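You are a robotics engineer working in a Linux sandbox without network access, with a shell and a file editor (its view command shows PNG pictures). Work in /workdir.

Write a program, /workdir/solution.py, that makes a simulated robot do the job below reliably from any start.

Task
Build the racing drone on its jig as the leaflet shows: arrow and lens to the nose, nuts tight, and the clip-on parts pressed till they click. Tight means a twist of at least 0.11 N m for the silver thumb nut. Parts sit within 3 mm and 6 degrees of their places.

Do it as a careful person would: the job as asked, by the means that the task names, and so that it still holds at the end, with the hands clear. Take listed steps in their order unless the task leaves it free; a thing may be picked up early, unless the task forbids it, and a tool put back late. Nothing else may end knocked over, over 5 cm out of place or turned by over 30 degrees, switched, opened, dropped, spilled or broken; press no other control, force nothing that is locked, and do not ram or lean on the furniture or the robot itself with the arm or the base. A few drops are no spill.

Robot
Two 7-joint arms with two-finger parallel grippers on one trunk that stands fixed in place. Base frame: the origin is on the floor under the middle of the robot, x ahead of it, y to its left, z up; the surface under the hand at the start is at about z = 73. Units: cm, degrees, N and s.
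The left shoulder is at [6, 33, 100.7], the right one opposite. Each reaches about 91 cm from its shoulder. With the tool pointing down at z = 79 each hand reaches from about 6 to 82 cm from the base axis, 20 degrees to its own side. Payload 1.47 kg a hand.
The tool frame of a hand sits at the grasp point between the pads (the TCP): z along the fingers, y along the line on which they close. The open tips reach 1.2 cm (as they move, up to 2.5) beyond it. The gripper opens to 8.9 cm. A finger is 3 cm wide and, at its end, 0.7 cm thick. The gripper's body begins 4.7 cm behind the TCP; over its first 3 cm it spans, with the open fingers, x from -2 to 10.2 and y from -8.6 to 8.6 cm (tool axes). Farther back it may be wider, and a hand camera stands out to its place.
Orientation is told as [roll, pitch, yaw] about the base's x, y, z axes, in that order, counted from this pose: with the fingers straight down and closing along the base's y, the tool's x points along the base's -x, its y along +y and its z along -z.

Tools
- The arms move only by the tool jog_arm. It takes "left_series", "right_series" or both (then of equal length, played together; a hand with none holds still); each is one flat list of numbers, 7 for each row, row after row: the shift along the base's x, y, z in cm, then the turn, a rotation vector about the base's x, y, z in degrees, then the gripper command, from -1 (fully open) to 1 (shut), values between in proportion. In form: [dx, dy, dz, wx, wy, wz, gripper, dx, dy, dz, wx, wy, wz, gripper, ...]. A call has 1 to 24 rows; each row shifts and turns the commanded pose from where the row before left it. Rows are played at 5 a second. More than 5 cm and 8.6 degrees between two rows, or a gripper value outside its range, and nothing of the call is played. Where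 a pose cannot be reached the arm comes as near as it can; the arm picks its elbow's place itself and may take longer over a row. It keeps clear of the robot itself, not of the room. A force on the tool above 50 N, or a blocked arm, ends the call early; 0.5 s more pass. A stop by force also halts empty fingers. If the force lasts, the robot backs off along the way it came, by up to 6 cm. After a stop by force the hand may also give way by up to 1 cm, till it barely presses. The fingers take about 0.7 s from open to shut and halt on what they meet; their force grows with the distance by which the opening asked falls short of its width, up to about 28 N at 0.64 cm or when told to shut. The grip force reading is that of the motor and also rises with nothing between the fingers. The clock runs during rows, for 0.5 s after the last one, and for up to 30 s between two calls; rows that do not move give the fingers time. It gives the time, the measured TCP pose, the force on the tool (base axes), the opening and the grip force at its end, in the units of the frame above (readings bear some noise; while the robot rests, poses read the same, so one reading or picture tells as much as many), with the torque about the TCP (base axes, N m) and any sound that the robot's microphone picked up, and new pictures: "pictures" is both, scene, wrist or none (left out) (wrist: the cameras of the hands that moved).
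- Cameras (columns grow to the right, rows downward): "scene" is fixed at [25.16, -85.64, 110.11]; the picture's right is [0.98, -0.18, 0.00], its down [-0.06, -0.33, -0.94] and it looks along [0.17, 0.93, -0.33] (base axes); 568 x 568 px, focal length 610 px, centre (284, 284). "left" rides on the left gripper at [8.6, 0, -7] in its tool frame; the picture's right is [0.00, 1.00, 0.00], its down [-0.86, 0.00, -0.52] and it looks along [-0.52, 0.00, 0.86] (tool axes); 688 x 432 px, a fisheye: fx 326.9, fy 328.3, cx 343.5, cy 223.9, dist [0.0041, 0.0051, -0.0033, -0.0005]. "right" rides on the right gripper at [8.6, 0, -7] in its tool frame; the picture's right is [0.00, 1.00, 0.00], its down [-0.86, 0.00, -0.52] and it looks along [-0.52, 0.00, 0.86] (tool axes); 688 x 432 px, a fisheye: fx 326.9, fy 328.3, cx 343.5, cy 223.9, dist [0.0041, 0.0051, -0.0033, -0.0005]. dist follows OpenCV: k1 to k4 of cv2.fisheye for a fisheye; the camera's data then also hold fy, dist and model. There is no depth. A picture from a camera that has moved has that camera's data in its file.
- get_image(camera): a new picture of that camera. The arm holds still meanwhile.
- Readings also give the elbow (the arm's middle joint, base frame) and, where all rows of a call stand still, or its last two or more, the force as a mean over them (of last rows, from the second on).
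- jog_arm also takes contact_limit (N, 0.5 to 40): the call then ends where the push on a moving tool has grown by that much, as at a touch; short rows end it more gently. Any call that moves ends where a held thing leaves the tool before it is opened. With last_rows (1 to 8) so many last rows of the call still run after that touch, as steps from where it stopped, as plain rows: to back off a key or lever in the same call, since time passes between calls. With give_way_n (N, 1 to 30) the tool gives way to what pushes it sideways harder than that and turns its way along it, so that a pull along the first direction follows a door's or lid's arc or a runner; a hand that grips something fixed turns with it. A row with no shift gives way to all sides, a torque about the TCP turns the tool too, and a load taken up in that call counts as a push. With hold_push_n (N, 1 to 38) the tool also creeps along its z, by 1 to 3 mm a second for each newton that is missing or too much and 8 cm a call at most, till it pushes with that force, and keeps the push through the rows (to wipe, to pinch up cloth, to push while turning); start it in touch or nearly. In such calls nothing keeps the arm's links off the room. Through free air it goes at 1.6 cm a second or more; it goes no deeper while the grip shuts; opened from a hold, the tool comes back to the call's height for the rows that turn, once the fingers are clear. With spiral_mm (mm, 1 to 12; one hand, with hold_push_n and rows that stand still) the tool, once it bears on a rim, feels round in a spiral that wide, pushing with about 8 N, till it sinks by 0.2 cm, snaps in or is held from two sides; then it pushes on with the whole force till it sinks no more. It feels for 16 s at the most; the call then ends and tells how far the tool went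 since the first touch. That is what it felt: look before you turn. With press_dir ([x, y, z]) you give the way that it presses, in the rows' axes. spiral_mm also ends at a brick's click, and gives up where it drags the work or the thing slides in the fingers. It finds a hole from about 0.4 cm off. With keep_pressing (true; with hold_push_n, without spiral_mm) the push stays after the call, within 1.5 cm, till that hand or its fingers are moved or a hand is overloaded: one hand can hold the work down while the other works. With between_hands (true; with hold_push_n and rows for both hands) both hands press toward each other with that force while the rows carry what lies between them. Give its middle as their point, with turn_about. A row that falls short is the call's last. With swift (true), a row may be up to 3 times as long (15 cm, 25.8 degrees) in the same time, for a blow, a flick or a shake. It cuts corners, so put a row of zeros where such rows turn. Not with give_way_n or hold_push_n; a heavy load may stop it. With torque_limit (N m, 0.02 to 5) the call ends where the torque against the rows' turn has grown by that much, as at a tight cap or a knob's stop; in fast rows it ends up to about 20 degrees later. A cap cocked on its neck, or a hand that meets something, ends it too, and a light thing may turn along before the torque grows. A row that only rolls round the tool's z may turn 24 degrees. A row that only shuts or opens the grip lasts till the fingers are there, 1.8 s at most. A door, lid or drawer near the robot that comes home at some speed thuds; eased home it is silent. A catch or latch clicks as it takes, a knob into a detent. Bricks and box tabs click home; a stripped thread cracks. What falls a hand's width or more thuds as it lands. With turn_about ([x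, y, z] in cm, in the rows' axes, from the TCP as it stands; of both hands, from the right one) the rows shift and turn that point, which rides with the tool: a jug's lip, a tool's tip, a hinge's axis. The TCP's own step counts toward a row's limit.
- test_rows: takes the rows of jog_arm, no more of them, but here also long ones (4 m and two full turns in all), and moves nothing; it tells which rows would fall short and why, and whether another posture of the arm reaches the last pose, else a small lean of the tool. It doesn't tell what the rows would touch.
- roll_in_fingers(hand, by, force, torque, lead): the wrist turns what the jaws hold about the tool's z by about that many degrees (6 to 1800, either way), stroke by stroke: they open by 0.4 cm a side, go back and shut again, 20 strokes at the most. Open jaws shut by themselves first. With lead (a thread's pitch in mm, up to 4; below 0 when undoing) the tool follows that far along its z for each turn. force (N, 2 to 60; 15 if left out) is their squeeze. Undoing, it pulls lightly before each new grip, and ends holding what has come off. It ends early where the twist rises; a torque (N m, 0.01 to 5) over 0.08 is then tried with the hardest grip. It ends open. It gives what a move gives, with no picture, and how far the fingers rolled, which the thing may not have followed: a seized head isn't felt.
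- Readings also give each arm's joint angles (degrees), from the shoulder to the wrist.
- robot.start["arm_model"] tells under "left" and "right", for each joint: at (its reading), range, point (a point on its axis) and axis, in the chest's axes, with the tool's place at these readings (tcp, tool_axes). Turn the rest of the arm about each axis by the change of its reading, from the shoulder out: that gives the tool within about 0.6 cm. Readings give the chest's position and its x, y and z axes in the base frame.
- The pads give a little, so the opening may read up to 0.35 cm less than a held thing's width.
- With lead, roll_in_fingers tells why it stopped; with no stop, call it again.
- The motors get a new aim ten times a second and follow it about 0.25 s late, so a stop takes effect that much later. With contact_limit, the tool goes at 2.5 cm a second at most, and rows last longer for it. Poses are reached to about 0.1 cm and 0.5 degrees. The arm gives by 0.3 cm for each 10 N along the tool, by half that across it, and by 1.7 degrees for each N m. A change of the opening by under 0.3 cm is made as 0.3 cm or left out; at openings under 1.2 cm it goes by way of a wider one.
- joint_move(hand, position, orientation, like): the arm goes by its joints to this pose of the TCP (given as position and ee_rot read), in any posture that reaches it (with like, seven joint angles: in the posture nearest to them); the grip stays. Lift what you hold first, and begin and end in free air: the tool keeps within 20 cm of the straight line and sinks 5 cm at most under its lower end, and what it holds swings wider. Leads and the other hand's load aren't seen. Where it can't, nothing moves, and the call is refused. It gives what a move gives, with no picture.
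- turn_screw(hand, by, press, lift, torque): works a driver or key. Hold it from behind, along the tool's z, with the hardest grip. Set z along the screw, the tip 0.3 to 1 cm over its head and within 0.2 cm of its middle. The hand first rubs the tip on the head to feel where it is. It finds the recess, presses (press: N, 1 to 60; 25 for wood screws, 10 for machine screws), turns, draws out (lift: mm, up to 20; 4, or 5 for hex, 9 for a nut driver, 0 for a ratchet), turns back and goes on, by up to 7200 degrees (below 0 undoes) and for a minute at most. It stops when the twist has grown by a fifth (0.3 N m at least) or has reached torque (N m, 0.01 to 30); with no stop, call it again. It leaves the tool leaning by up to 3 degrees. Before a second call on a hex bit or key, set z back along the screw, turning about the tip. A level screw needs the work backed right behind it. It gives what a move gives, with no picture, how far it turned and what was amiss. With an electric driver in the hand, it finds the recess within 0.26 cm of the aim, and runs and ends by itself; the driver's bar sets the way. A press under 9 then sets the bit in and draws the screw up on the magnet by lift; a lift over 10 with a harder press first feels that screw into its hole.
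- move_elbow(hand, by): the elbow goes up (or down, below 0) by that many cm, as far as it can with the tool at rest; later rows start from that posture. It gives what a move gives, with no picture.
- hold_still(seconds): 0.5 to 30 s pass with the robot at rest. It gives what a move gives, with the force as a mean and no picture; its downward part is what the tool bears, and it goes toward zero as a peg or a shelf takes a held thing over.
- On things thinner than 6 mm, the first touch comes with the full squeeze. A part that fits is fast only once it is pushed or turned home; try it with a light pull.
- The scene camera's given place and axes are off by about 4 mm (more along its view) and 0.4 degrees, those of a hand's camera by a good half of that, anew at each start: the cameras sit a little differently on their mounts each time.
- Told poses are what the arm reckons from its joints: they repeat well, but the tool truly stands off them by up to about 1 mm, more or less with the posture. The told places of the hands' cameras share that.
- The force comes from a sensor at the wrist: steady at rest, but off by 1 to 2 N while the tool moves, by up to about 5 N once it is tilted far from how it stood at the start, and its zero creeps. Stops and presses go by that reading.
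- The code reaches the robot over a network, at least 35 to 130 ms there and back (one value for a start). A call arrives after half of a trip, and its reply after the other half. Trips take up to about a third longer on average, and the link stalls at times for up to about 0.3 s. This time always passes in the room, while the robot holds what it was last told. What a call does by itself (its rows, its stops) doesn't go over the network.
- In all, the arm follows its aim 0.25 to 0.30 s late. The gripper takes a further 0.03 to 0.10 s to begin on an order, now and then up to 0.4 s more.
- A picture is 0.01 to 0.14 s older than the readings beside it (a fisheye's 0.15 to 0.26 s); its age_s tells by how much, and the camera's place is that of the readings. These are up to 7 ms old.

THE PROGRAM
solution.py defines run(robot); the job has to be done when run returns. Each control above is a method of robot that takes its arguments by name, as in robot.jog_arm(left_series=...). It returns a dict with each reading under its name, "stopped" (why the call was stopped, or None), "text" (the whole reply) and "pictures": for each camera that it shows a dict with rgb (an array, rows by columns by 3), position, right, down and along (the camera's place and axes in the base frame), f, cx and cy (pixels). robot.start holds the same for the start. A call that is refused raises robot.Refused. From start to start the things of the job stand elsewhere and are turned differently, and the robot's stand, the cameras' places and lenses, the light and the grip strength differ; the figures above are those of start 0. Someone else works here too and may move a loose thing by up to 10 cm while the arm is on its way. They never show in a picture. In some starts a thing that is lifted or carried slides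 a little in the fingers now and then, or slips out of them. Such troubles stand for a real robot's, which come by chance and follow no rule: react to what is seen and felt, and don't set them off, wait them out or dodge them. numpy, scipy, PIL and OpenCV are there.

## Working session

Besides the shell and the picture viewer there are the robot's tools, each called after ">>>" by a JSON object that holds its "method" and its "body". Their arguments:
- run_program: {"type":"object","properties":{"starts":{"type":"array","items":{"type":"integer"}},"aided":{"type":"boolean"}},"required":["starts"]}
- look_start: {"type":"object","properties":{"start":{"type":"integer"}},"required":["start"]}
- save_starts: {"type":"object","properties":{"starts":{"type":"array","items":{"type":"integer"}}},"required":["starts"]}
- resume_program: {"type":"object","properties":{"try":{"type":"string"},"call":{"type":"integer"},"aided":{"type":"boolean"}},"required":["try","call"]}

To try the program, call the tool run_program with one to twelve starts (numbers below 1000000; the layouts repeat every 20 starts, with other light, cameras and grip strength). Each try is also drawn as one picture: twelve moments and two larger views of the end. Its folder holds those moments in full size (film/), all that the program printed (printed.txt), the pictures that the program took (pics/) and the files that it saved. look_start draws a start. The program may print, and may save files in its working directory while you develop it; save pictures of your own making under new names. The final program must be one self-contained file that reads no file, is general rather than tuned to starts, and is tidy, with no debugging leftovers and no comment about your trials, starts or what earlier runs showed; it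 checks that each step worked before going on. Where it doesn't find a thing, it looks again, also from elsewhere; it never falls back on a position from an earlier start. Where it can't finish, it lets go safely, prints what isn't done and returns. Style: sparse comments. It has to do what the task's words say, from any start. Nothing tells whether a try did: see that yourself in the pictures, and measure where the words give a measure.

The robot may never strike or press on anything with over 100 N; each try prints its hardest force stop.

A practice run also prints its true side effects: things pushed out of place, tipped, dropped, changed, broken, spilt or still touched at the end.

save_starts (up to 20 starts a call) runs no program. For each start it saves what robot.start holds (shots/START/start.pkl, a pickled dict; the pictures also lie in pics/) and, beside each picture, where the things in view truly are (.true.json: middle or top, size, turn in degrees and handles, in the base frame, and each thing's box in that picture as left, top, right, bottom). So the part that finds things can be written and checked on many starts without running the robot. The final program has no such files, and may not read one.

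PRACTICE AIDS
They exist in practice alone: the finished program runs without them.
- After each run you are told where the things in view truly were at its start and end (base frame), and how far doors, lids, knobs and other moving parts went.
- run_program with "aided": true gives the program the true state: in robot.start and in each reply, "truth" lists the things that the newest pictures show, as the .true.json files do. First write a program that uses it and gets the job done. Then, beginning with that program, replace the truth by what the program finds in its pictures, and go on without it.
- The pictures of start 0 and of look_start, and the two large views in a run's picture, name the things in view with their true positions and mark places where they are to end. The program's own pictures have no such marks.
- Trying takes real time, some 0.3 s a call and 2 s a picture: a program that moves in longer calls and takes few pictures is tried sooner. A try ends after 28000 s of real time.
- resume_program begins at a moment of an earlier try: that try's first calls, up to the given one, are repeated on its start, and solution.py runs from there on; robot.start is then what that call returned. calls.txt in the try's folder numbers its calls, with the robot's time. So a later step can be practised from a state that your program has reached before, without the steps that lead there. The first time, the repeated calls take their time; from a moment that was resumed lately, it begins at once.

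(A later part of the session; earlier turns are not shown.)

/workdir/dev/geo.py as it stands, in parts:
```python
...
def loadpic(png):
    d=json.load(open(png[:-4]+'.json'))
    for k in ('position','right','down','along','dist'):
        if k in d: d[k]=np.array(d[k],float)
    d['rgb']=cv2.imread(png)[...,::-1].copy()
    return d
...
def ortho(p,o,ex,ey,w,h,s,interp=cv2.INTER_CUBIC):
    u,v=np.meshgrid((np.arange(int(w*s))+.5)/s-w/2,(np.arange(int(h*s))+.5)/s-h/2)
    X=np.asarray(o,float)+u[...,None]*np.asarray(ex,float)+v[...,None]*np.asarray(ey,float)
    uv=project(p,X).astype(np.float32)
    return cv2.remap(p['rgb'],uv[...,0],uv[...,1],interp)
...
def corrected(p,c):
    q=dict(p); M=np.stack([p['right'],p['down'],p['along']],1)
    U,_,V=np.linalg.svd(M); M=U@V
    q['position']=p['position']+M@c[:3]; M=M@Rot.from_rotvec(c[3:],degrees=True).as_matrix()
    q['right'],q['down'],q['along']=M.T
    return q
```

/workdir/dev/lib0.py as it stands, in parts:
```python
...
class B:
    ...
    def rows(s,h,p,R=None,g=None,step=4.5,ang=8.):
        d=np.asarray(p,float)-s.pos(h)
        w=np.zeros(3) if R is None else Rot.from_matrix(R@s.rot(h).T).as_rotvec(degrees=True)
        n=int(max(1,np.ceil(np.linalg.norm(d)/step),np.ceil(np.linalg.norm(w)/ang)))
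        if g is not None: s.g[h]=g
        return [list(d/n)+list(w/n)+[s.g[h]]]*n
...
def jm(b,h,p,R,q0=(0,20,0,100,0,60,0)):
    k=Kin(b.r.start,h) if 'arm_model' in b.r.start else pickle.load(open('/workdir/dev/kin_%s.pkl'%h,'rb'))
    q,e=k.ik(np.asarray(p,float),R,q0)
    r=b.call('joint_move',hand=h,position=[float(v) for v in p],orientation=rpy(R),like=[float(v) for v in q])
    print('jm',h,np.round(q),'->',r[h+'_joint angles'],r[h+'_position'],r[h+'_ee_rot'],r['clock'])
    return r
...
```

View /workdir/view/a.png

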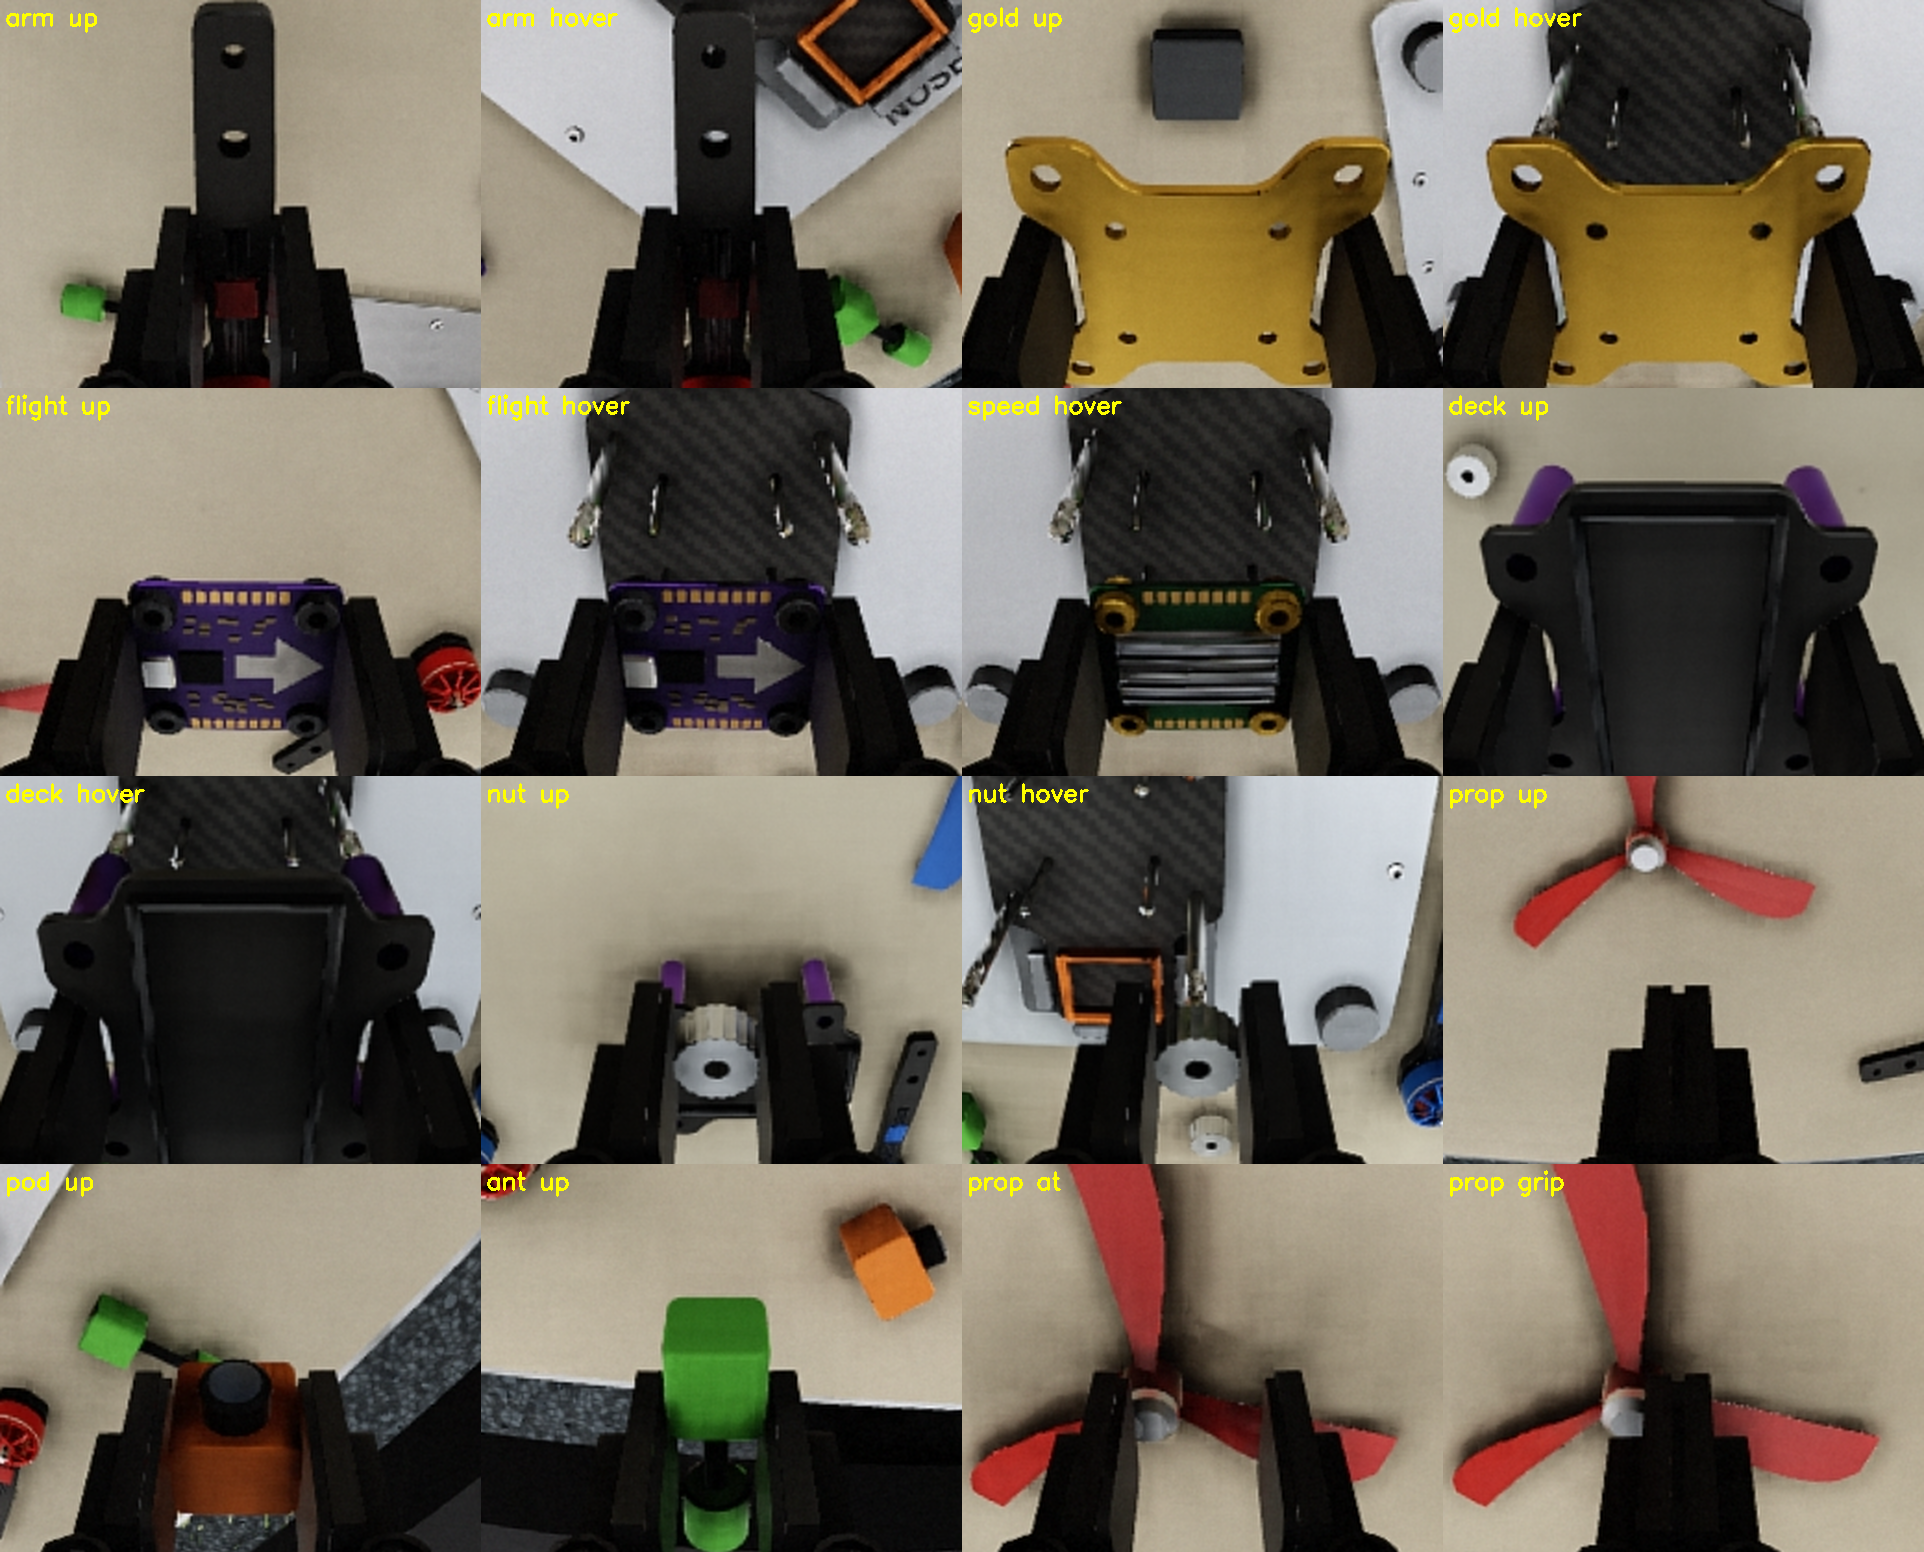

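```bash
cd /workdir; mkdir -p src; cat > src/a_core.py <<'E'
"""Builds the racing drone on its jig. Units: cm, degrees, N."""
import cv2
import numpy as np
from scipy import ndimage
from scipy.spatial.transform import Rotation

X, Y, Z = np.eye(3)
DOWN = np.diag([-1.0, 1.0, -1.0])
CAMERA = np.array([8.6, 0.0, -7.0])
SIGHT = np.array([-0.5173, 0.0, 0.8558])
WIDEST = 8.88


# ---------------------------------------------------------------- geometry

def rot(vector):
    return Rotation.from_rotvec(np.asarray(vector, float), degrees=True).as_matrix()


def rotvec(matrix):
    return Rotation.from_matrix(matrix).as_rotvec(degrees=True)


def pose(place=(0, 0, 0), turn=None):
    """A 4x4 pose; turn is a matrix, or an angle about z."""
    T = np.eye(4)
    T[:3, 3] = place
    if turn is not None:
        T[:3, :3] = rot(Z * turn) if np.isscalar(turn) else turn
    return T


def inv(T):
    return pose(-T[:3, :3].T @ T[:3, 3], T[:3, :3].T)


def carry(T, points):
    return np.asarray(points, float) @ T[:3, :3].T + T[:3, 3]


def shifted(T, by):
    return pose(T[:3, 3] + by, T[:3, :3])


def nudged(T, d):
    return T @ pose(d[:3], rot(d[3:6]))


def offset(A, B):
    """The six numbers that nudge A into B."""
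    D = inv(A) @ B
    return np.r_[D[:3, 3], rotvec(D[:3, :3])]


def yaw_of(T):
    return float(np.degrees(np.arctan2(T[1, 0] - T[0, 1], T[0, 0] + T[1, 1])))


def tilt_of(T):
    return float(np.degrees(np.arccos(np.clip(T[2, 2], -1, 1))))


def wrap(angle, period=360.0):
    return (angle + period / 2) % period - period / 2


def heading(angle):
    return np.array([np.cos(np.radians(angle)), np.sin(np.radians(angle)), 0.0])


def norm(v):
    return float(np.linalg.norm(v))


def unit(v):
    return v / (np.linalg.norm(v, axis=-1, keepdims=True) + 1e-12)


def tool(yaw, pitch=0.0):
    """Tool axes; at yaw 0 the camera is on the robot's side and looks ahead."""
    return rot(Z * yaw) @ rot(Y * pitch) @ DOWN


def tip_reach(gap):
    """How far the finger tips reach beyond the TCP at this opening."""
    return float(np.sqrt(5.5 ** 2 - (3.5465 - (WIDEST - gap) / 2) ** 2) - 3.02)


def rectangle(x0, x1, y0, y1):
    return np.array([[x1, y0], [x1, y1], [x0, y1], [x0, y0]], float)


def circle(radius, x=0.0, y=0.0, sides=24):
    a = (np.arange(sides) + 0.5) * 2 * np.pi / sides
    return np.c_[x + radius * 1.004 * np.cos(a), y + radius * 1.004 * np.sin(a)]


def rounded(corners, radius):
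    corners = np.asarray(corners, float)
    out = []
    for a, b, c in zip(np.roll(corners, 1, 0), corners, np.roll(corners, -1, 0)):
        u, v = unit(a - b), unit(c - b)
        half = np.arccos(np.clip(u @ v, -1, 1)) / 2
        cut = min(radius / np.tan(half), 0.49 * norm(a - b), 0.49 * norm(c - b))
        w = np.sin(half)
        for s in np.linspace(0, 1, 4):
            k = np.array([(1 - s) ** 2, 2 * s * (1 - s) * w, s * s])
            out.append(k @ [b + u * cut, b, b + v * cut] / k.sum())
    return np.array(out)


def mirrored(quarter):
    """A full outline from its first quadrant, listed anticlockwise."""
    q = np.asarray(quarter, float)
    return np.vstack([q, q[::-1] * [-1, 1], -q, q[::-1] * [1, -1]])


CORNERS = [(1, 1), (-1, 1), (-1, -1), (1, -1)]


class Shape:
    """Sampled edges of a rigid thing, and convex solids that hide what lies behind them."""

    def __init__(self, spacing=0.12):
        self.spacing = spacing
        self.rows, self.solids = [], []
        self._edges = None

    def edge(self, a, b, face1, face2, tone, crease=False):
        n = max(1, int(round(norm(b - a) / self.spacing)))
        share = norm(b - a) / n / self.spacing
        for s in (np.arange(n) + 0.5) / n:
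            self.rows.append(np.r_[a + s * (b - a), unit(b - a), face1, face2, TONES.index(tone), crease, share])

    def prism(self, outline, z0, z1, tone, edges='tbv', solid=True, frame=np.eye(4)):
        """edges: t, b, v are the top, bottom and upright ones where they bound the picture of the body;
        c adds the top's rim where a side shows below it."""
        outline = np.asarray(outline, float)
        low, high = (carry(frame, np.c_[outline, np.full(len(outline), z)]) for z in (z0, z1))
        up = frame[:3, 2]
        sides = unit(np.cross(np.roll(low, -1, 0) - low, up))
        for i in range(len(outline)):
            j = (i + 1) % len(outline)
            if 't' in edges:
                self.edge(high[i], high[j], up, sides[i], tone)
            if 'c' in edges:
                self.edge(high[i], high[j], up, sides[i], 'any', True)
            if 'b' in edges:
                self.edge(low[i], low[j], -up, sides[i], tone)
            if 'v' in edges and np.cross(sides[i - 1], sides[i]) @ up > 0:
                self.edge(low[i], high[i], sides[i - 1], sides[i], tone)
        if solid:
            normals = np.vstack([sides, up, -up])
            corners = np.vstack([low, high])
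            self.solids.append((normals, (corners @ normals.T).max(0), corners))
        return self

    def block(self, outline, z0, z1, frame=np.eye(4)):
        return self.prism(outline, z0, z1, None, '', True, frame)

    def mark(self, outline, z, tone, frame=np.eye(4)):
        """A flat patch, or the mouth of a hole, on a face that looks along z."""
        p = carry(frame, np.c_[outline, np.full(len(outline), z)])
        up = frame[:3, 2]
        for a, b in zip(p, np.roll(p, -1, 0)):
            self.edge(a, b, up, unit(np.cross(b - a, up)), tone, 2)
        return self

    def add(self, other, T=np.eye(4), edges=True):
        R = T[:3, :3]
        if edges and other.rows:
            e = other.edges.copy()
            e[:, :12] = (e[:, :12].reshape(-1, 4, 3) @ R.T).reshape(-1, 12)
            e[:, :3] += T[:3, 3]
            self.rows += list(e)
        for normals, limits, corners in other.solids:
            self.solids.append((normals @ R.T, limits + normals @ R.T @ T[:3, 3], carry(T, corners)))
        return self

    @property
    def edges(self):
        if self._edges is None or len(self._edges) != len(self.rows):
            self._edges = np.array(self.rows)
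        return self._edges

    @property
    def corners(self):
        return np.vstack([s[2] for s in self.solids])

    def hides(self, points, eye, grow=-0.02):
        """Which of the points are hidden from the eye."""
        hidden = np.zeros(len(points), bool)
        way = eye - points
        for normals, limits, _ in self.solids:
            room = limits + grow - points @ normals.T
            rate = way @ normals.T
            t = room / np.where(np.abs(rate) < 1e-9, 1e-9, rate)
            enter = np.where(rate < 0, t, 0).max(1)
            leave = np.where(rate >= 0, t, 1).min(1)
            hidden |= enter < leave
        return hidden

    def clearance(self, points):
        """About how far each point is from the solids; below 0 inside them."""
        out = np.full(len(points), 99.0)
        for normals, limits, _ in self.solids:
            out = np.minimum(out, (points @ normals.T - limits).max(1))
        return out


# ---------------------------------------------------------------- pictures

# What sets a body off from its surroundings, as weights on log R, G, B.
CONTRASTS = {
    'dark': (-0.33, -0.34, -0.33), 'bright': (0.33, 0.34, 0.33), 'any': (0.33, 0.34, 0.33),
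    'orange': (1.0, -0.3, -0.7), 'yellow': (0.5, 0.5, -1.0), 'green': (-0.5, 1.0, -0.5),
    'red': (1.0, -0.7, -0.3), 'blue': (-1.0, 0.0, 1.0), 'purple': (0.4, -1.0, 0.6), 'grey': (-3.0, 0.0, 3.0),
}
TONES = list(CONTRASTS)
WEIGHTS = np.array(list(CONTRASTS.values()), np.float32)


def sample(image, uv):
    flat = np.ascontiguousarray(uv, np.float32).reshape(-1, 2)
    count = len(flat)
    flat = np.pad(flat, ((0, -count % 512), (0, 0))).reshape(-1, 512, 2)
    out = cv2.remap(image, flat, None, cv2.INTER_LINEAR, borderMode=cv2.BORDER_REPLICATE)
    return out.reshape((-1,) + image.shape[2:])[:count].reshape(uv.shape[:-1] + image.shape[2:])


class View:
    """A hand camera's picture, with the tool's pose and the opening when it was taken."""

    def __init__(self, picture, tcp, gap, mount=np.zeros(6)):
        self.rgb = np.asarray(picture['rgb'], np.float32)
        self.focal = np.array([picture['f'], picture['fy']], float)
        self.centre = np.array([picture['cx'], picture['cy']], float)
        self.bend = np.asarray(picture['dist'], float)
        axes = np.array([picture['right'], picture['down'], picture['along']], float).T
        self.told = pose(picture['position'], Rotation.from_matrix(axes).as_matrix())
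        self.tcp, self.gap = tcp, gap
        self.cam = nudged(self.told, mount)
        self.logs = np.log(cv2.GaussianBlur(self.rgb, (0, 0), 0.6) + 14)

    @property
    def eye(self):
        return self.cam[:3, 3]

    def pixels(self, points):
        p = (np.asarray(points, float) - self.eye) @ self.cam[:3, :3]
        r = np.hypot(p[..., 0], p[..., 1]) + 1e-12
        t = np.arctan2(r, p[..., 2])
        k, s = self.bend, np.minimum(t * t, 2.0)
        bent = t * (1 + s * (k[0] + s * (k[1] + s * (k[2] + s * k[3]))))
        return self.centre + self.focal * p[..., :2] * (bent / r)[..., None]

    def rays(self, uv):
        q = (np.asarray(uv, float) - self.centre) / self.focal
        bent = np.linalg.norm(q, axis=-1) + 1e-12
        k, t = self.bend, bent
        for _ in range(4):
            s = t * t
            t = bent / (1 + s * (k[0] + s * (k[1] + s * (k[2] + s * k[3]))))
        return np.concatenate([q * (np.sin(t) / bent)[..., None], np.cos(t)[..., None]], -1) @ self.cam[:3, :3].T

    def shows(self, uv, border=4):
        h, w = self.rgb.shape[:2]
        return ((uv > border) & (uv < [w - 1 - border, h - 1 - border])).all(-1) & (
            np.linalg.norm(uv - self.centre, axis=-1) < 325)

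    def colours(self, points):
        return sample(self.rgb, self.pixels(points))


class Outline:
    """The edges of a shape that one view can show, and how they move in it with the shape's pose."""

    def __init__(self, view, shape, T, screens=(), most=700):
        self.view, self.T = view, T
        e = shape.edges
        eye = carry(inv(T), view.eye)
        sight = unit(eye - e[:, :3])
        f1, f2 = (sight * e[:, 6:9]).sum(1), (sight * e[:, 9:12]).sum(1)
        e = e[np.choose(e[:, 13].astype(int), [f1 * f2 < 0, (f1 > 0.15) & (f2 > 0.25), f1 > 0.2])]
        e = e[view.shows(view.pixels(carry(T, e[:, :3])))]
        e = e[~shape.hides(e[:, :3], eye)]
        for screen, where, grow in screens:
            local = inv(where)
            e = e[~screen.hides(carry(local @ T, e[:, :3]), carry(local, view.eye), grow)]
        if len(e) > most:
            e = e[np.linspace(0, len(e) - 1, most).astype(int)]
        self.points, self.tone, self.share = e[:, :3], e[:, 12].astype(int), e[:, 14]
        self.tangent = e[:, 3:6]
        self.outward = np.where(e[:, 13:14] == 2, e[:, 9:12], e[:, 6:9] + e[:, 9:12])
        self.place(T)

    def place(self, T):
        self.T = T
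        self.uv = self.view.pixels(carry(T, self.points))
        step = np.stack([self.view.pixels(carry(T, self.points + 0.01 * a)) - self.uv for a in (X, Y, Z)], -1) / 0.01
        along = unit(np.einsum('nij,nj->ni', step, self.tangent))
        self.normal = np.c_[along[:, 1], -along[:, 0]]
        self.normal *= np.sign(np.einsum('ni,nij,nj->n', self.normal, step, self.outward) + 1e-9)[:, None]
        self.motion = np.concatenate([step, np.radians(np.cross(self.points[:, None], step))], -1)
        self.slope = np.einsum('ni,nij->nj', self.normal, self.motion)

    def contrast(self, uv, width):
        step = self.normal * width
        d = ((sample(self.view.logs, uv - step) - sample(self.view.logs, uv + step)) * WEIGHTS[self.tone]).sum(-1)
        return np.where(self.tone == TONES.index('any'), np.abs(d), d)

    def scores(self, nudges, width):
        """How well the edges match the picture after each of these small changes of pose."""
        pick = np.einsum('nij,kj->kni', self.motion, nudges) + self.uv
        return (np.tanh(np.maximum(self.contrast(pick, width), -0.1) / 0.45) * self.share).sum(1)

    def measure(self, reach):
        """How far outside each model edge the picture's edge lies (pixels), and how much that counts."""
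        steps = np.arange(-reach, reach + 0.01, 0.5)
        c = self.contrast(self.uv + steps[:, None, None] * self.normal, 1.0)
        peak = np.zeros_like(c, bool)
        peak[1:-1] = (c[1:-1] >= c[:-2]) & (c[1:-1] > c[2:])
        worth = np.where(peak, c, 0) * np.exp(-0.5 * (steps[:, None] / (0.7 * reach)) ** 2)
        best = worth.argmax(0)
        every = np.arange(len(best))
        strength = np.where(worth[best, every] > 0, c[best, every], 0)
        near = np.arange(-2, 2.01, 0.5)
        rgb = sample(self.view.rgb, self.uv + (steps[best] + near[:, None])[..., None] * self.normal)
        change = rgb[-2:].mean(0) - rgb[:2].mean(0)
        rise = np.maximum((np.diff(rgb, axis=0) * change).sum(-1), 0) ** 2
        fine = (rise * (near[1:, None] - 0.25)).sum(0) / (rise.sum(0) + 1e-9)
        return steps[best] + fine, np.clip((strength - 0.05) / 0.25, 0, 1) * self.share


def search(outlines, spans, width):
    """The best change of pose on a grid; spans holds (reach, step) for each of its six numbers."""
    axes = [np.arange(-round(r / s), round(r / s) + 1) * s if r else [0.0] for r, s in spans]
    grid = np.stack(np.meshgrid(*axes, indexing='ij'), -1).reshape(-1, 6)
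    total = np.concatenate([sum(o.scores(part, width) for o in outlines)
                            for part in np.array_split(grid, len(grid) // 1500 + 1)])
    reach = np.array([r or 1.0 for r, _ in spans])
    return grid[(total * (1 - 0.03 * ((grid / reach) ** 2).sum(1))).argmax()]


class Fit:
    """The pose at which a shape's edges match the views, near a guess that is good to about sigma."""

    def __init__(self, shape, views, guess, sigma, screens=lambda view: (), start=None, reaches=(4, 3, 2.5, 2, 2, 2)):
        T = guess if start is None else start
        weight = np.r_[1 / np.asarray(sigma, float) ** 2, 1 / 0.3 ** 2]
        swell = 0.0
        self.T, self.support, self.count, self.spread = T, 0.0, 0, np.asarray(sigma, float)
        for turn, reach in enumerate(reaches):
            if turn % 3 == 0:
                self.outlines = [o for o in (Outline(v, shape, T, screens(v)) for v in views) if len(o.points)]
                if not self.outlines:
                    return
            for o in self.outlines:
                o.place(T)
            gaps, worth = np.hstack([o.measure(reach) for o in self.outlines])
            A = np.vstack([np.c_[o.slope, o.tone != TONES.index('any')] for o in self.outlines])
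            prior = np.r_[offset(T, guess), 0]
            d = np.r_[np.zeros(6), swell]
            for _ in range(5):
                w = worth / (1 + ((gaps - A @ d) / (0.3 * reach)) ** 2) ** 2 * 0.6
                H = A.T @ (A * w[:, None]) + np.diag(weight)
                d = np.linalg.solve(H, A.T @ (w * gaps) + weight * prior)
            T, swell = nudged(T, d), d[6]
        share = np.hstack([o.share for o in self.outlines])
        self.T, self.count, self.swell = T, float(share.sum()), swell
        self.misses, self.worth = gaps - A @ d, worth
        self.support = float((np.minimum(2 * worth, share) * (np.abs(self.misses) < 1.0)).sum() / self.count)
        self.spread = np.sqrt(np.diag(np.linalg.inv(H)))[:6]
E
cat > dev/dv.py <<'E'
import sys, pickle, glob, json, time
sys.path.insert(0,'/workdir/dev')
import numpy as np, cv2
np.set_printoptions(precision=3,suppress=True,linewidth=160)
def loadsrc(g,pat='abcdefgh'):
    for f in sorted(glob.glob('/workdir/src/*.py')):
        if f.split('/')[-1][0] in pat: exec(compile(open(f).read(),f,'exec'),g)
def save(n,im): cv2.imwrite(n,np.ascontiguousarray(np.clip(im,0,255).astype(np.uint8)[...,::-1]))
def draw(view,outs,size=480,pad=12,gamma=.7,box=None,label='',meas=False):
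    uv=np.vstack([o.uv for o in outs]) if box is None else np.array(box,float)
    if not len(uv): uv=np.array([[200,100],[480,380.]])
    c=(uv.min(0)+uv.max(0))/2; r=(uv.max(0)-uv.min(0)).max()/2+pad; s=size/(2*r)
    M=np.array([[s,0,size/2-s*c[0]],[0,s,size/2-s*c[1]]])
    im=cv2.warpAffine(255*(np.clip(view.rgb,0,255)/255)**gamma,M,(size,size),flags=cv2.INTER_CUBIC); im=np.clip(im,0,255).astype(np.uint8)
    for k,o in enumerate(outs):
        if not len(o.uv): continue
        g,w=o.measure(2)
        for p,gg,ww,sh in zip(o.uv@M[:,:2].T+M[:,2],g,w,o.share):
            col=((0,255,0),(0,255,255))[k%2] if ww>.3*sh and abs(gg)<1 else (255,0,255)
            cv2.circle(im,(int(round(p[0]*8)),int(round(p[1]*8))),7,col,-1,cv2.LINE_AA,3)
    for j,l in enumerate(label.split('\n')): cv2.putText(im,l,(4,16+16*j),0,.5,(0,0,0),3); cv2.putText(im,l,(4,16+16*j),0,.5,(255,255,0),1)
    return im
def sheet(ims,cols=4):
    ims=list(ims); ims+=[np.zeros_like(ims[0])]*(-len(ims)%cols)
    return np.vstack([np.hstack(ims[i:i+cols]) for i in range(0,len(ims),cols)])
E
python3 - <<'E'
import sys; sys.path.insert(0,'dev')
from dv import *; loadsrc(globals())
import geo
P=pickle.load(open('runs/005_start0/pics.pkl','rb')); c=np.load('dev/c0.npy')
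ims=[]
for i in (0,4,7):
    p=geo.corrected(P[i],c); T=pose(p['tcp'],p['R'])
    g=p['gap']
    im=geo.ortho(p,carry(T,[1.5,g/2+1.5,0]),T[:3,1],-T[:3,2],7,8,70); im=(255*(im/255.)**.45).astype(np.uint8)
    ims.append(geo.grid(im,7,8,70,.5)); print(g,tip_reach(g))
p=geo.corrected(P[0],c); T=pose(p['tcp'],p['R'])
im=geo.ortho(p,carry(T,[0,4.44,0]),T[:3,0],-T[:3,2],5,8,70); im=(255*(im/255.)**.45).astype(np.uint8); ims.append(geo.grid(im,5,8,70,.5))
save('view/a.png',np.hstack(ims))
E
```

```text
8.88 1.1838479694203978
3.99 2.368571030430981
1.41 2.4767688463314514
```

View /workdir/view/a.png

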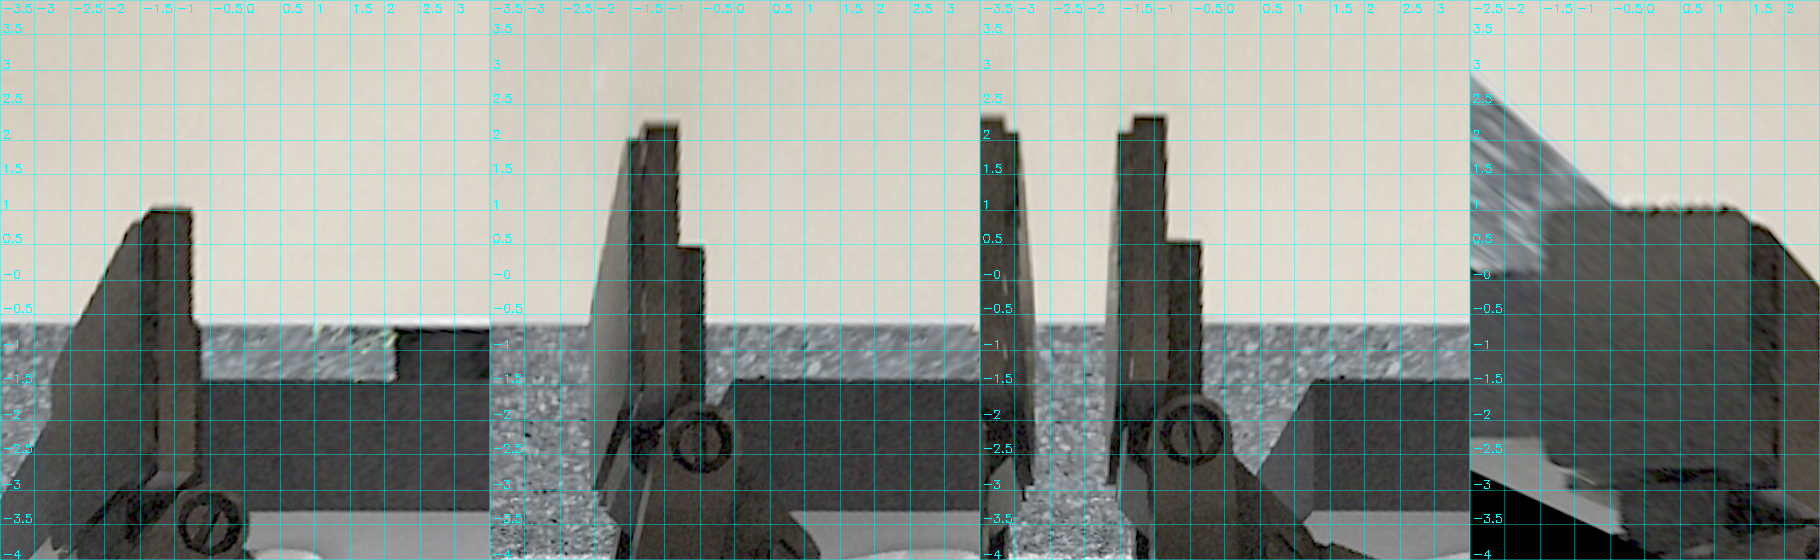

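```bash
cd /workdir; python3 - <<'E'
import sys; sys.path.insert(0,'dev')
from dv import *; loadsrc(globals())
import geo
P=pickle.load(open('runs/004_start0/pics.pkl','rb')); c=np.load('dev/c0.npy')
def top(i,ctr,yaw,w,h,s,c=c):
    ex=heading(yaw); ey=heading(yaw-90)
    return geo.grid((255*(geo.ortho(geo.corrected(P[i],c),ctr,ex,ey,w,h,s)/255.)**.7).astype(np.uint8),w,h,s,.5)
def side(i,ctr,yaw,w,h,s,c=c):
    return geo.grid((255*(geo.ortho(geo.corrected(P[i],c),ctr,heading(yaw),-Z,w,h,s)/255.)**.7).astype(np.uint8),w,h,s,.5)
z6=np.zeros(6)
r1=[top(14,[47.5,30.3,73.5],-33,5,5,90),top(21,[66.2,39.9,73.5],169,5,5,90),top(29,[32.7,14.6,75.7],37,5,5,90),side(41,[52.5,-12,73],-30,5,5,90,z6)]
r2=[top(23,[44.3,46.7,73.6],0,14,14,32.2)[:450,:450],side(25,[44.35,46.7,73],-150,5,5,90),side(45,[38.4-4.25,-20.63,74],-30,5,5,90,z6),side(38,[42.0,-15.7,75],0,5,5,90,z6)]
r3=[top(26,[32,20.6,74.5],6,7.5,7.5,60),side(16,np.array([47.5,30.3,73])+1.525*heading(147),-123,5,5,90),side(10,[45.76,10.4,77],0,7.5,7.5,60),side(2,[48.5-7.2,13.05,75],-90,7.5,7.5,60)]
save('view/a.png',np.vstack([np.hstack(r) for r in (r1,r2,r3)]))
E
```

```text
(no output)
```

View /workdir/view/a.png

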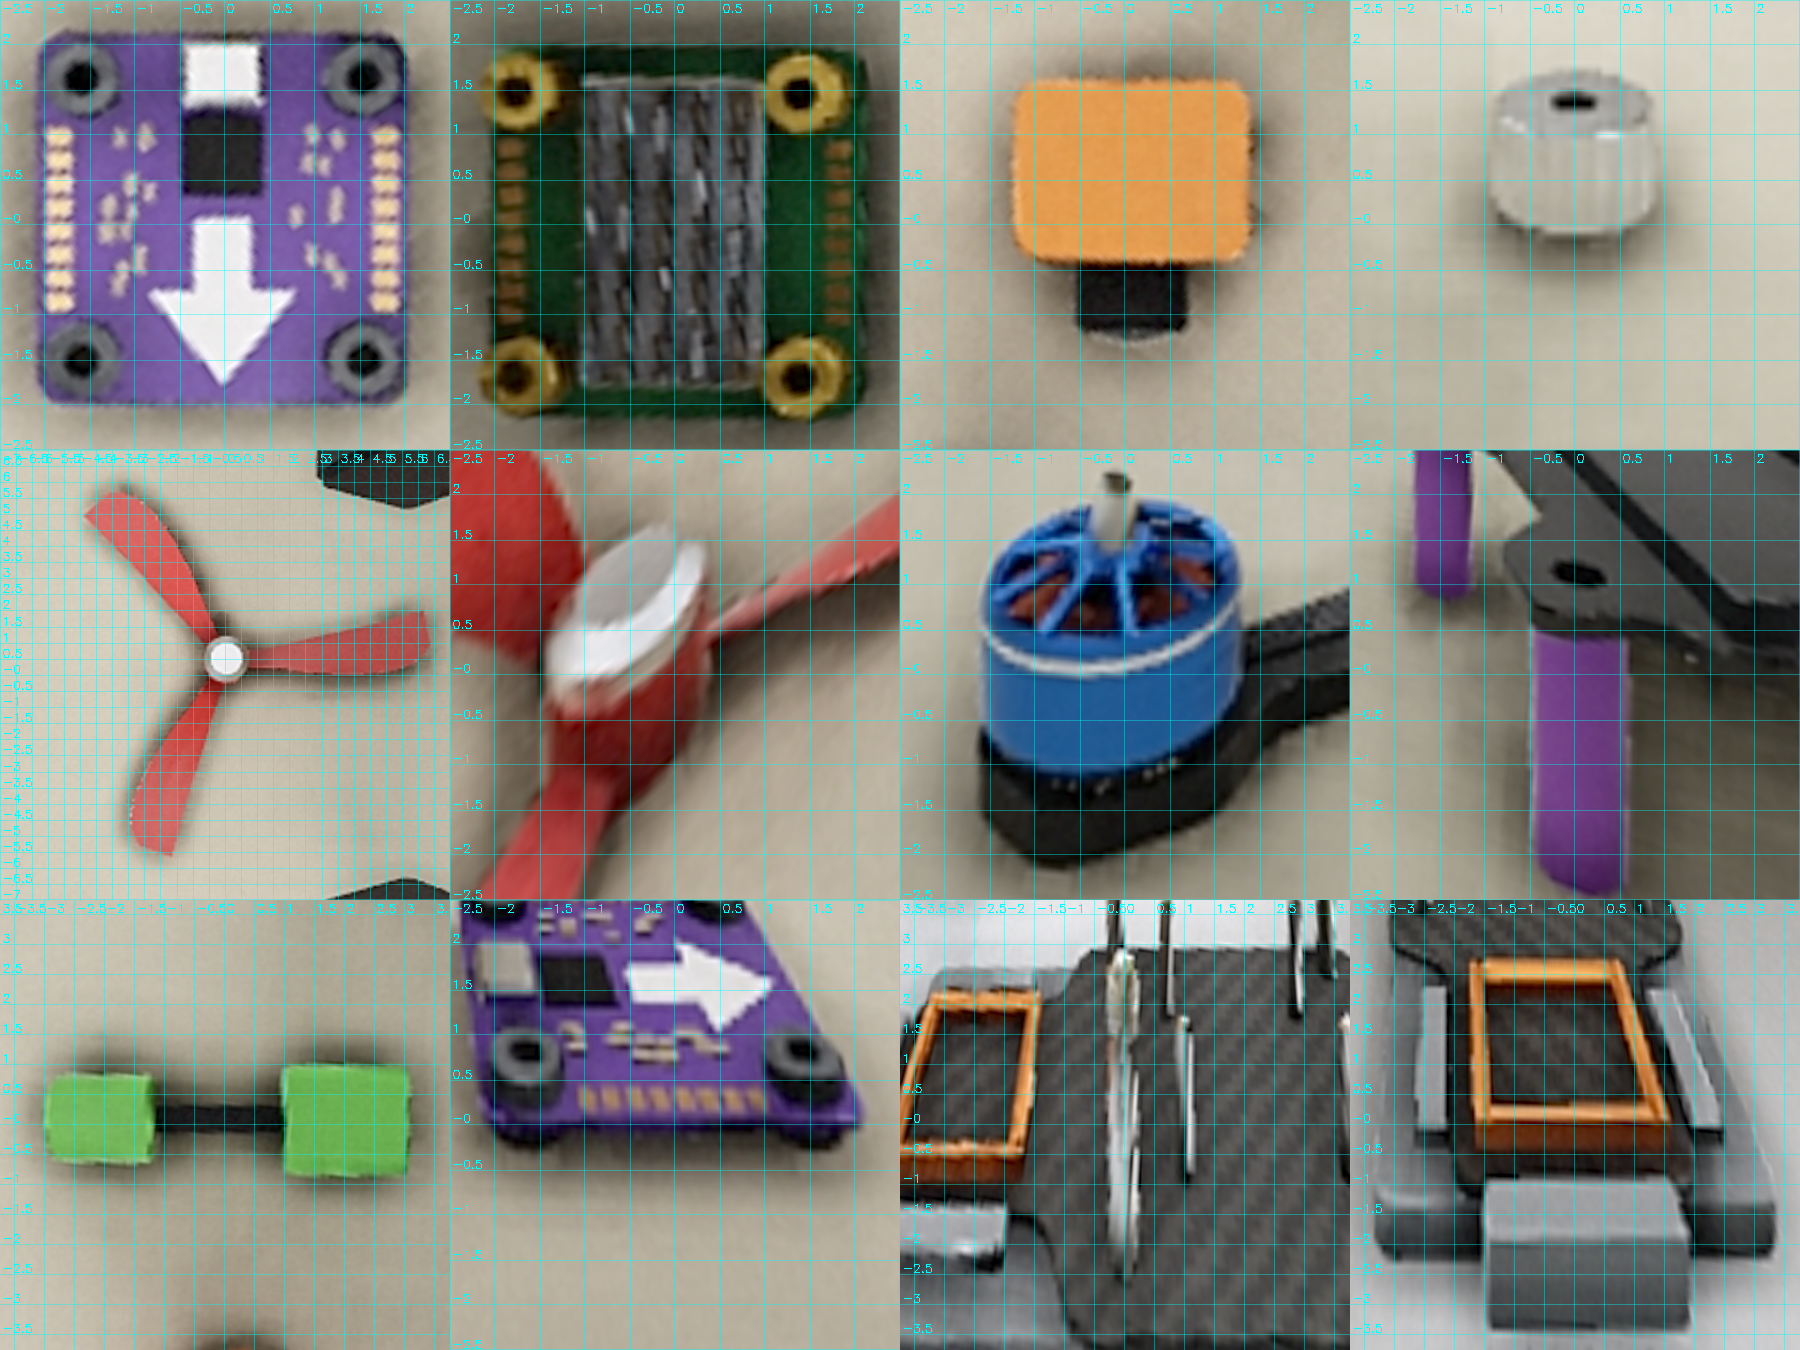

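```bash
cd /workdir; cat > dev/dimfit.py <<'E'
from dv import *; loadsrc(globals(),'a')
from scipy.spatial import cKDTree
def V(p,mount=np.zeros(6)): return View(p,pose(p['tcp'],p['R']),p.get('gap',8.88),mount)
class Item:
    def __init__(s,build,views,T,sigma,attach=False): s.build=build; s.views=views; s.T0=T; s.T=T; s.sigma=np.array(sigma,float); s.attach=attach
def dimfit(items,D,free,mounts,msig=.3,iters=7,vsig=(.04,.06),reaches=(5,4,3,2.5,2,2,2,2,2,2),screens=lambda v:(),dsig=.3):
    views=list({id(v):v for it in items for v in it.views}.values())
    for v in views:
        if not hasattr(v,'off'): v.off=np.zeros(6)
    keys=list(mounts); nd=len(free); D0=dict(D)
    oi=nd; om=oi+6*len(items); ov=om+6*len(keys); N=ov+6*len(views)+1
    sw=0
    for it_ in range(iters):
        for v in views: v.cam=nudged(nudged(v.told,mounts[v.key]),v.off)
        A=[];g=[];w=[]
        for n,it in enumerate(items):
            it.outs=[]
            for v in it.views:
                mk=lambda d:(it.build(d,v) if it.attach else it.build(d))
                cam=v.cam
                if it.attach: v.cam=nudged(v.told,mounts[v.key])
                T=v.tcp if it.attach else it.T
                sh=mk(D); o=Outline(v,sh,T,() if it.attach else screens(v),3000); it.outs.append(o)
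                if len(o.points):
                    gg,ww=o.measure(reaches[it_]); a=np.zeros((len(gg),N))
                    e=sh.edges; idx=cKDTree(np.c_[e[:,:6],e[:,13]]).query(np.c_[o.points,o.tangent,np.zeros(len(gg))])[1]
                    for k,name in enumerate(free):
                        d=dict(D); d[name]+=1e-4; e2=mk(d).edges
                        if len(e2)!=len(e): d[name]-=2e-4; e2=2*e-mk(d).edges
                        dp=(e2[idx,:3]-e[idx,:3])/1e-4
                        a[:,k]=(o.slope[:,:3]*dp).sum(1)
                    if not it.attach: a[:,oi+6*n:oi+6*n+6]=o.slope
                    W=carry(T,o.points); c0=v.cam
                    for k in range(6):
                        v.cam=nudged(c0,np.eye(6)[k]*1e-3); s=((v.pixels(W)-o.uv)*o.normal).sum(1)/1e-3
                        a[:,om+6*keys.index(v.key)+k]=s
                        if not it.attach: a[:,ov+6*views.index(v)+k]=s
                    v.cam=c0; a[:,-1]=0
                    A.append(a); g.append(gg); w.append(ww)
                v.cam=cam
        A=np.vstack(A); g=np.hstack(g); w=np.hstack(w)
        pw=np.r_[[1/dsig**2]*nd,np.hstack([1/it.sigma**2 for it in items]),[1/msig**2]*(6*len(keys)),np.tile(np.repeat(1/np.array(vsig)**2,3),len(views)),1]
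        pr=np.r_[[D0[k]-D[k] for k in free],np.hstack([offset(it.T,it.T0) for it in items]),np.hstack([-mounts[k] if msig>.05 else np.zeros(6) for k in keys]),np.hstack([-v.off for v in views]),0]
        d=np.zeros(N)
        for _ in range(4):
            ww=w/(1+((g-A@d)/(.3*reaches[it_]))**2)**2*.5
            H=A.T@(A*ww[:,None])+np.diag(pw); d=np.linalg.solve(H,A.T@(ww*g)+pw*pr)
        for k,name in enumerate(free): D[name]+=d[k]
        for n,it in enumerate(items): it.T=nudged(it.T,d[oi+6*n:oi+6*n+6])
        for k,key in enumerate(keys): mounts[key]=mounts[key]+d[om+6*k:om+6*k+6]
        for k,v in enumerate(views): v.off=v.off+d[ov+6*k:ov+6*k+6]
    sd=np.sqrt(np.diag(np.linalg.inv(H)))
    r=g-A@d; print('rms',np.sqrt((ww*r*r).sum()/ww.sum()).round(2),' '.join('%s=%.3f(%d)'%(k,D[k],sd[i]*1000) for i,k in enumerate(free)))
    return D
UP=pose(turn=rot(X*90))
def fingers(D,v):
    s=Shape(); g=v.gap/2; t=tip_reach(v.gap)+D['ft']
    for sg in (1,-1):
        F=pose((0,sg*g,t),np.array([X,-sg*Z,sg*Y]).T) if sg>0 else pose((0,-g,t),np.array([-X,-Z,-Y]).T)
        s.prism(rounded(rectangle(-D['pw'],D['pw'],D['p0'],3.8),D['pr']),D['py'],D['p1'],'dark',frame=F)
        s.prism(rounded(rectangle(-D['fw'],D['fw'],0,4.0),D['fr']),D['p1'],D['f1'],'dark',frame=F)
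        s.block(rectangle(-1.15,1.15,1.3,4.5),.6,1.25,F)
        s.block(rectangle(-1.9,1.9,3.6,8),-.2,3.5,F)
    return s
def jig(D):
    s=Shape(.2); zp=D['zp']
    s.prism(rounded(rectangle(-D['bw'],D['bw'],-D['bw'],D['bw']),.9),0,D['zb'],'grey','tb')
    for a,b in CORNERS:
        s.prism(circle(D['rr'],a*D['rx'],b*D['rx']),D['zb'],D['zr'],'dark','tbv')
        s.mark(circle(.11,a*D['sx'],b*D['sy'],8),D['zs'],'dark')
        s.block(circle(.3,a*2.7,b*2.7,6),zp,6.9); s.block(circle(.2,a*1.525,b*1.525,6),zp,4.6)
        s.block(rectangle(*sorted((a*4.6,a*6.9)),*sorted((b*2.0,b*2.6))),.3,zp+.3)
    for a in (1,-1): s.block(rectangle(*sorted((a*7.4,a*8.1)),-1.55,1.55),.3,zp+.3)
    q=[[D['L'],D['n']],[D['x2'],D['n']],[D['x1'],D['w']]]
    s.prism(rounded(mirrored(q),.5),zp-.25,zp,'dark','t',False)
    s.block(rectangle(-3.3,3.3,-3.35,3.35),zp-.25,zp); s.block(rectangle(-7.2,7.2,-3.1,3.1),.3,zp-.25)
    for tone,x,a,b in (('orange',D['ox'],D['oa'],D['ob']),('green',-D['gx'],D['ga'],D['ga'])):
        t=D['t']
        s.prism(rectangle(x-a-t,x+a+t,-b-t,b+t),zp,D['zk'],tone,'tbv',False)
        s.prism(rectangle(x-a,x+a,-b,b)[::-1],zp,D['zk'],tone,'tb',False)
        for r in (rectangle(x-a-t,x-a,-b,b),rectangle(x+a,x+a+t,-b,b),rectangle(x-a-t,x+a+t,b,b+t),rectangle(x-a-t,x+a+t,-b-t,-b)): s.block(r,zp,D['zk'])
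    return s
E
cat > dev/fit1.py <<'E'
from dimfit import *
P=pickle.load(open('/workdir/runs/004_start0/pics.pkl','rb')); G=pickle.load(open('/workdir/runs/005_start0/pics.pkl','rb'))
c=np.load('/workdir/dev/c0.npy')
JV=[V(P[i]) for i in (0,1,2,3,4,6,8,9,10)]; FV=[V(G[i]) for i in (0,2,4,6,7)]
for v in JV+FV: v.key='left'
D=dict(ft=0,pw=1.5,p0=.15,pr=.3,py=0,p1=.2,fw=1.6,fr=.4,f1=.7,zp=1.65,bw=10,zb=.3,rr=1.1,rx=8,zr=1.65,sx=2.5,sy=9,zs=.4,L=7.5,n=2.0,x2=4.2,x1=3.35,w=3.45,ox=5.85,oa=1.05,ob=1.35,gx=5.85,ga=.95,t=.25,zk=2.15)
M={'left':c}
items=[Item(jig,JV,pose((48.5,13.05,73),180),[1,1,.02,.01,.01,3]),Item(fingers,FV,np.eye(4),[1]*6,True)]
D0=dict(D)
dimfit(items,D,[k for k in D if k not in ('py',)],M,screens=lambda v:[(fingers(D0,v),v.tcp,.15)],iters=8)
print(M,items[0].T[:3,3],yaw_of(items[0].T))
for v in JV: print(v.off)
ims=[draw(JV[i],[items[0].outs[i]],640) for i in (0,3,8)]+[draw(FV[i],[items[1].outs[i]],640,box=[[200,240],[400,360]]) for i in (0,2,4)]
save('/workdir/view/a.png',sheet(ims,3))
pickle.dump((D,M),open('/workdir/dev/fit1.pkl','wb'))
E
cd dev; time python3 fit1.py
```

```text
Traceback (most recent call last):
  File "/workdir/dev/fit1.py", line 10, in <module>
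    dimfit(items,D,[k for k in D if k not in ('py',)],M,screens=lambda v:[(fingers(D0,v),v.tcp,.15)],iters=8)
    ~~~~~~^^^^^^^^^^^^^^^^^^^^^^^^^^^^^^^^^^^^^^^^^^^^^^^^^^^^^^^^^^^^^^^^^^^^^^^^^^^^^^^^^^^^^^^^^^^^^^^^^^^
  File "/workdir/dev/dimfit.py", line 29, in dimfit
    if len(e2)!=len(e): d[name]-=2e-4; e2=2*e-mk(d).edges
                                          ~~~^~~~~~~~~~~~
ValueError: operands could not be broadcast together with shapes (2276,15) (2272,15) 

real	0m1.651s
user	0m1.710s
sys	0m0.135s
```

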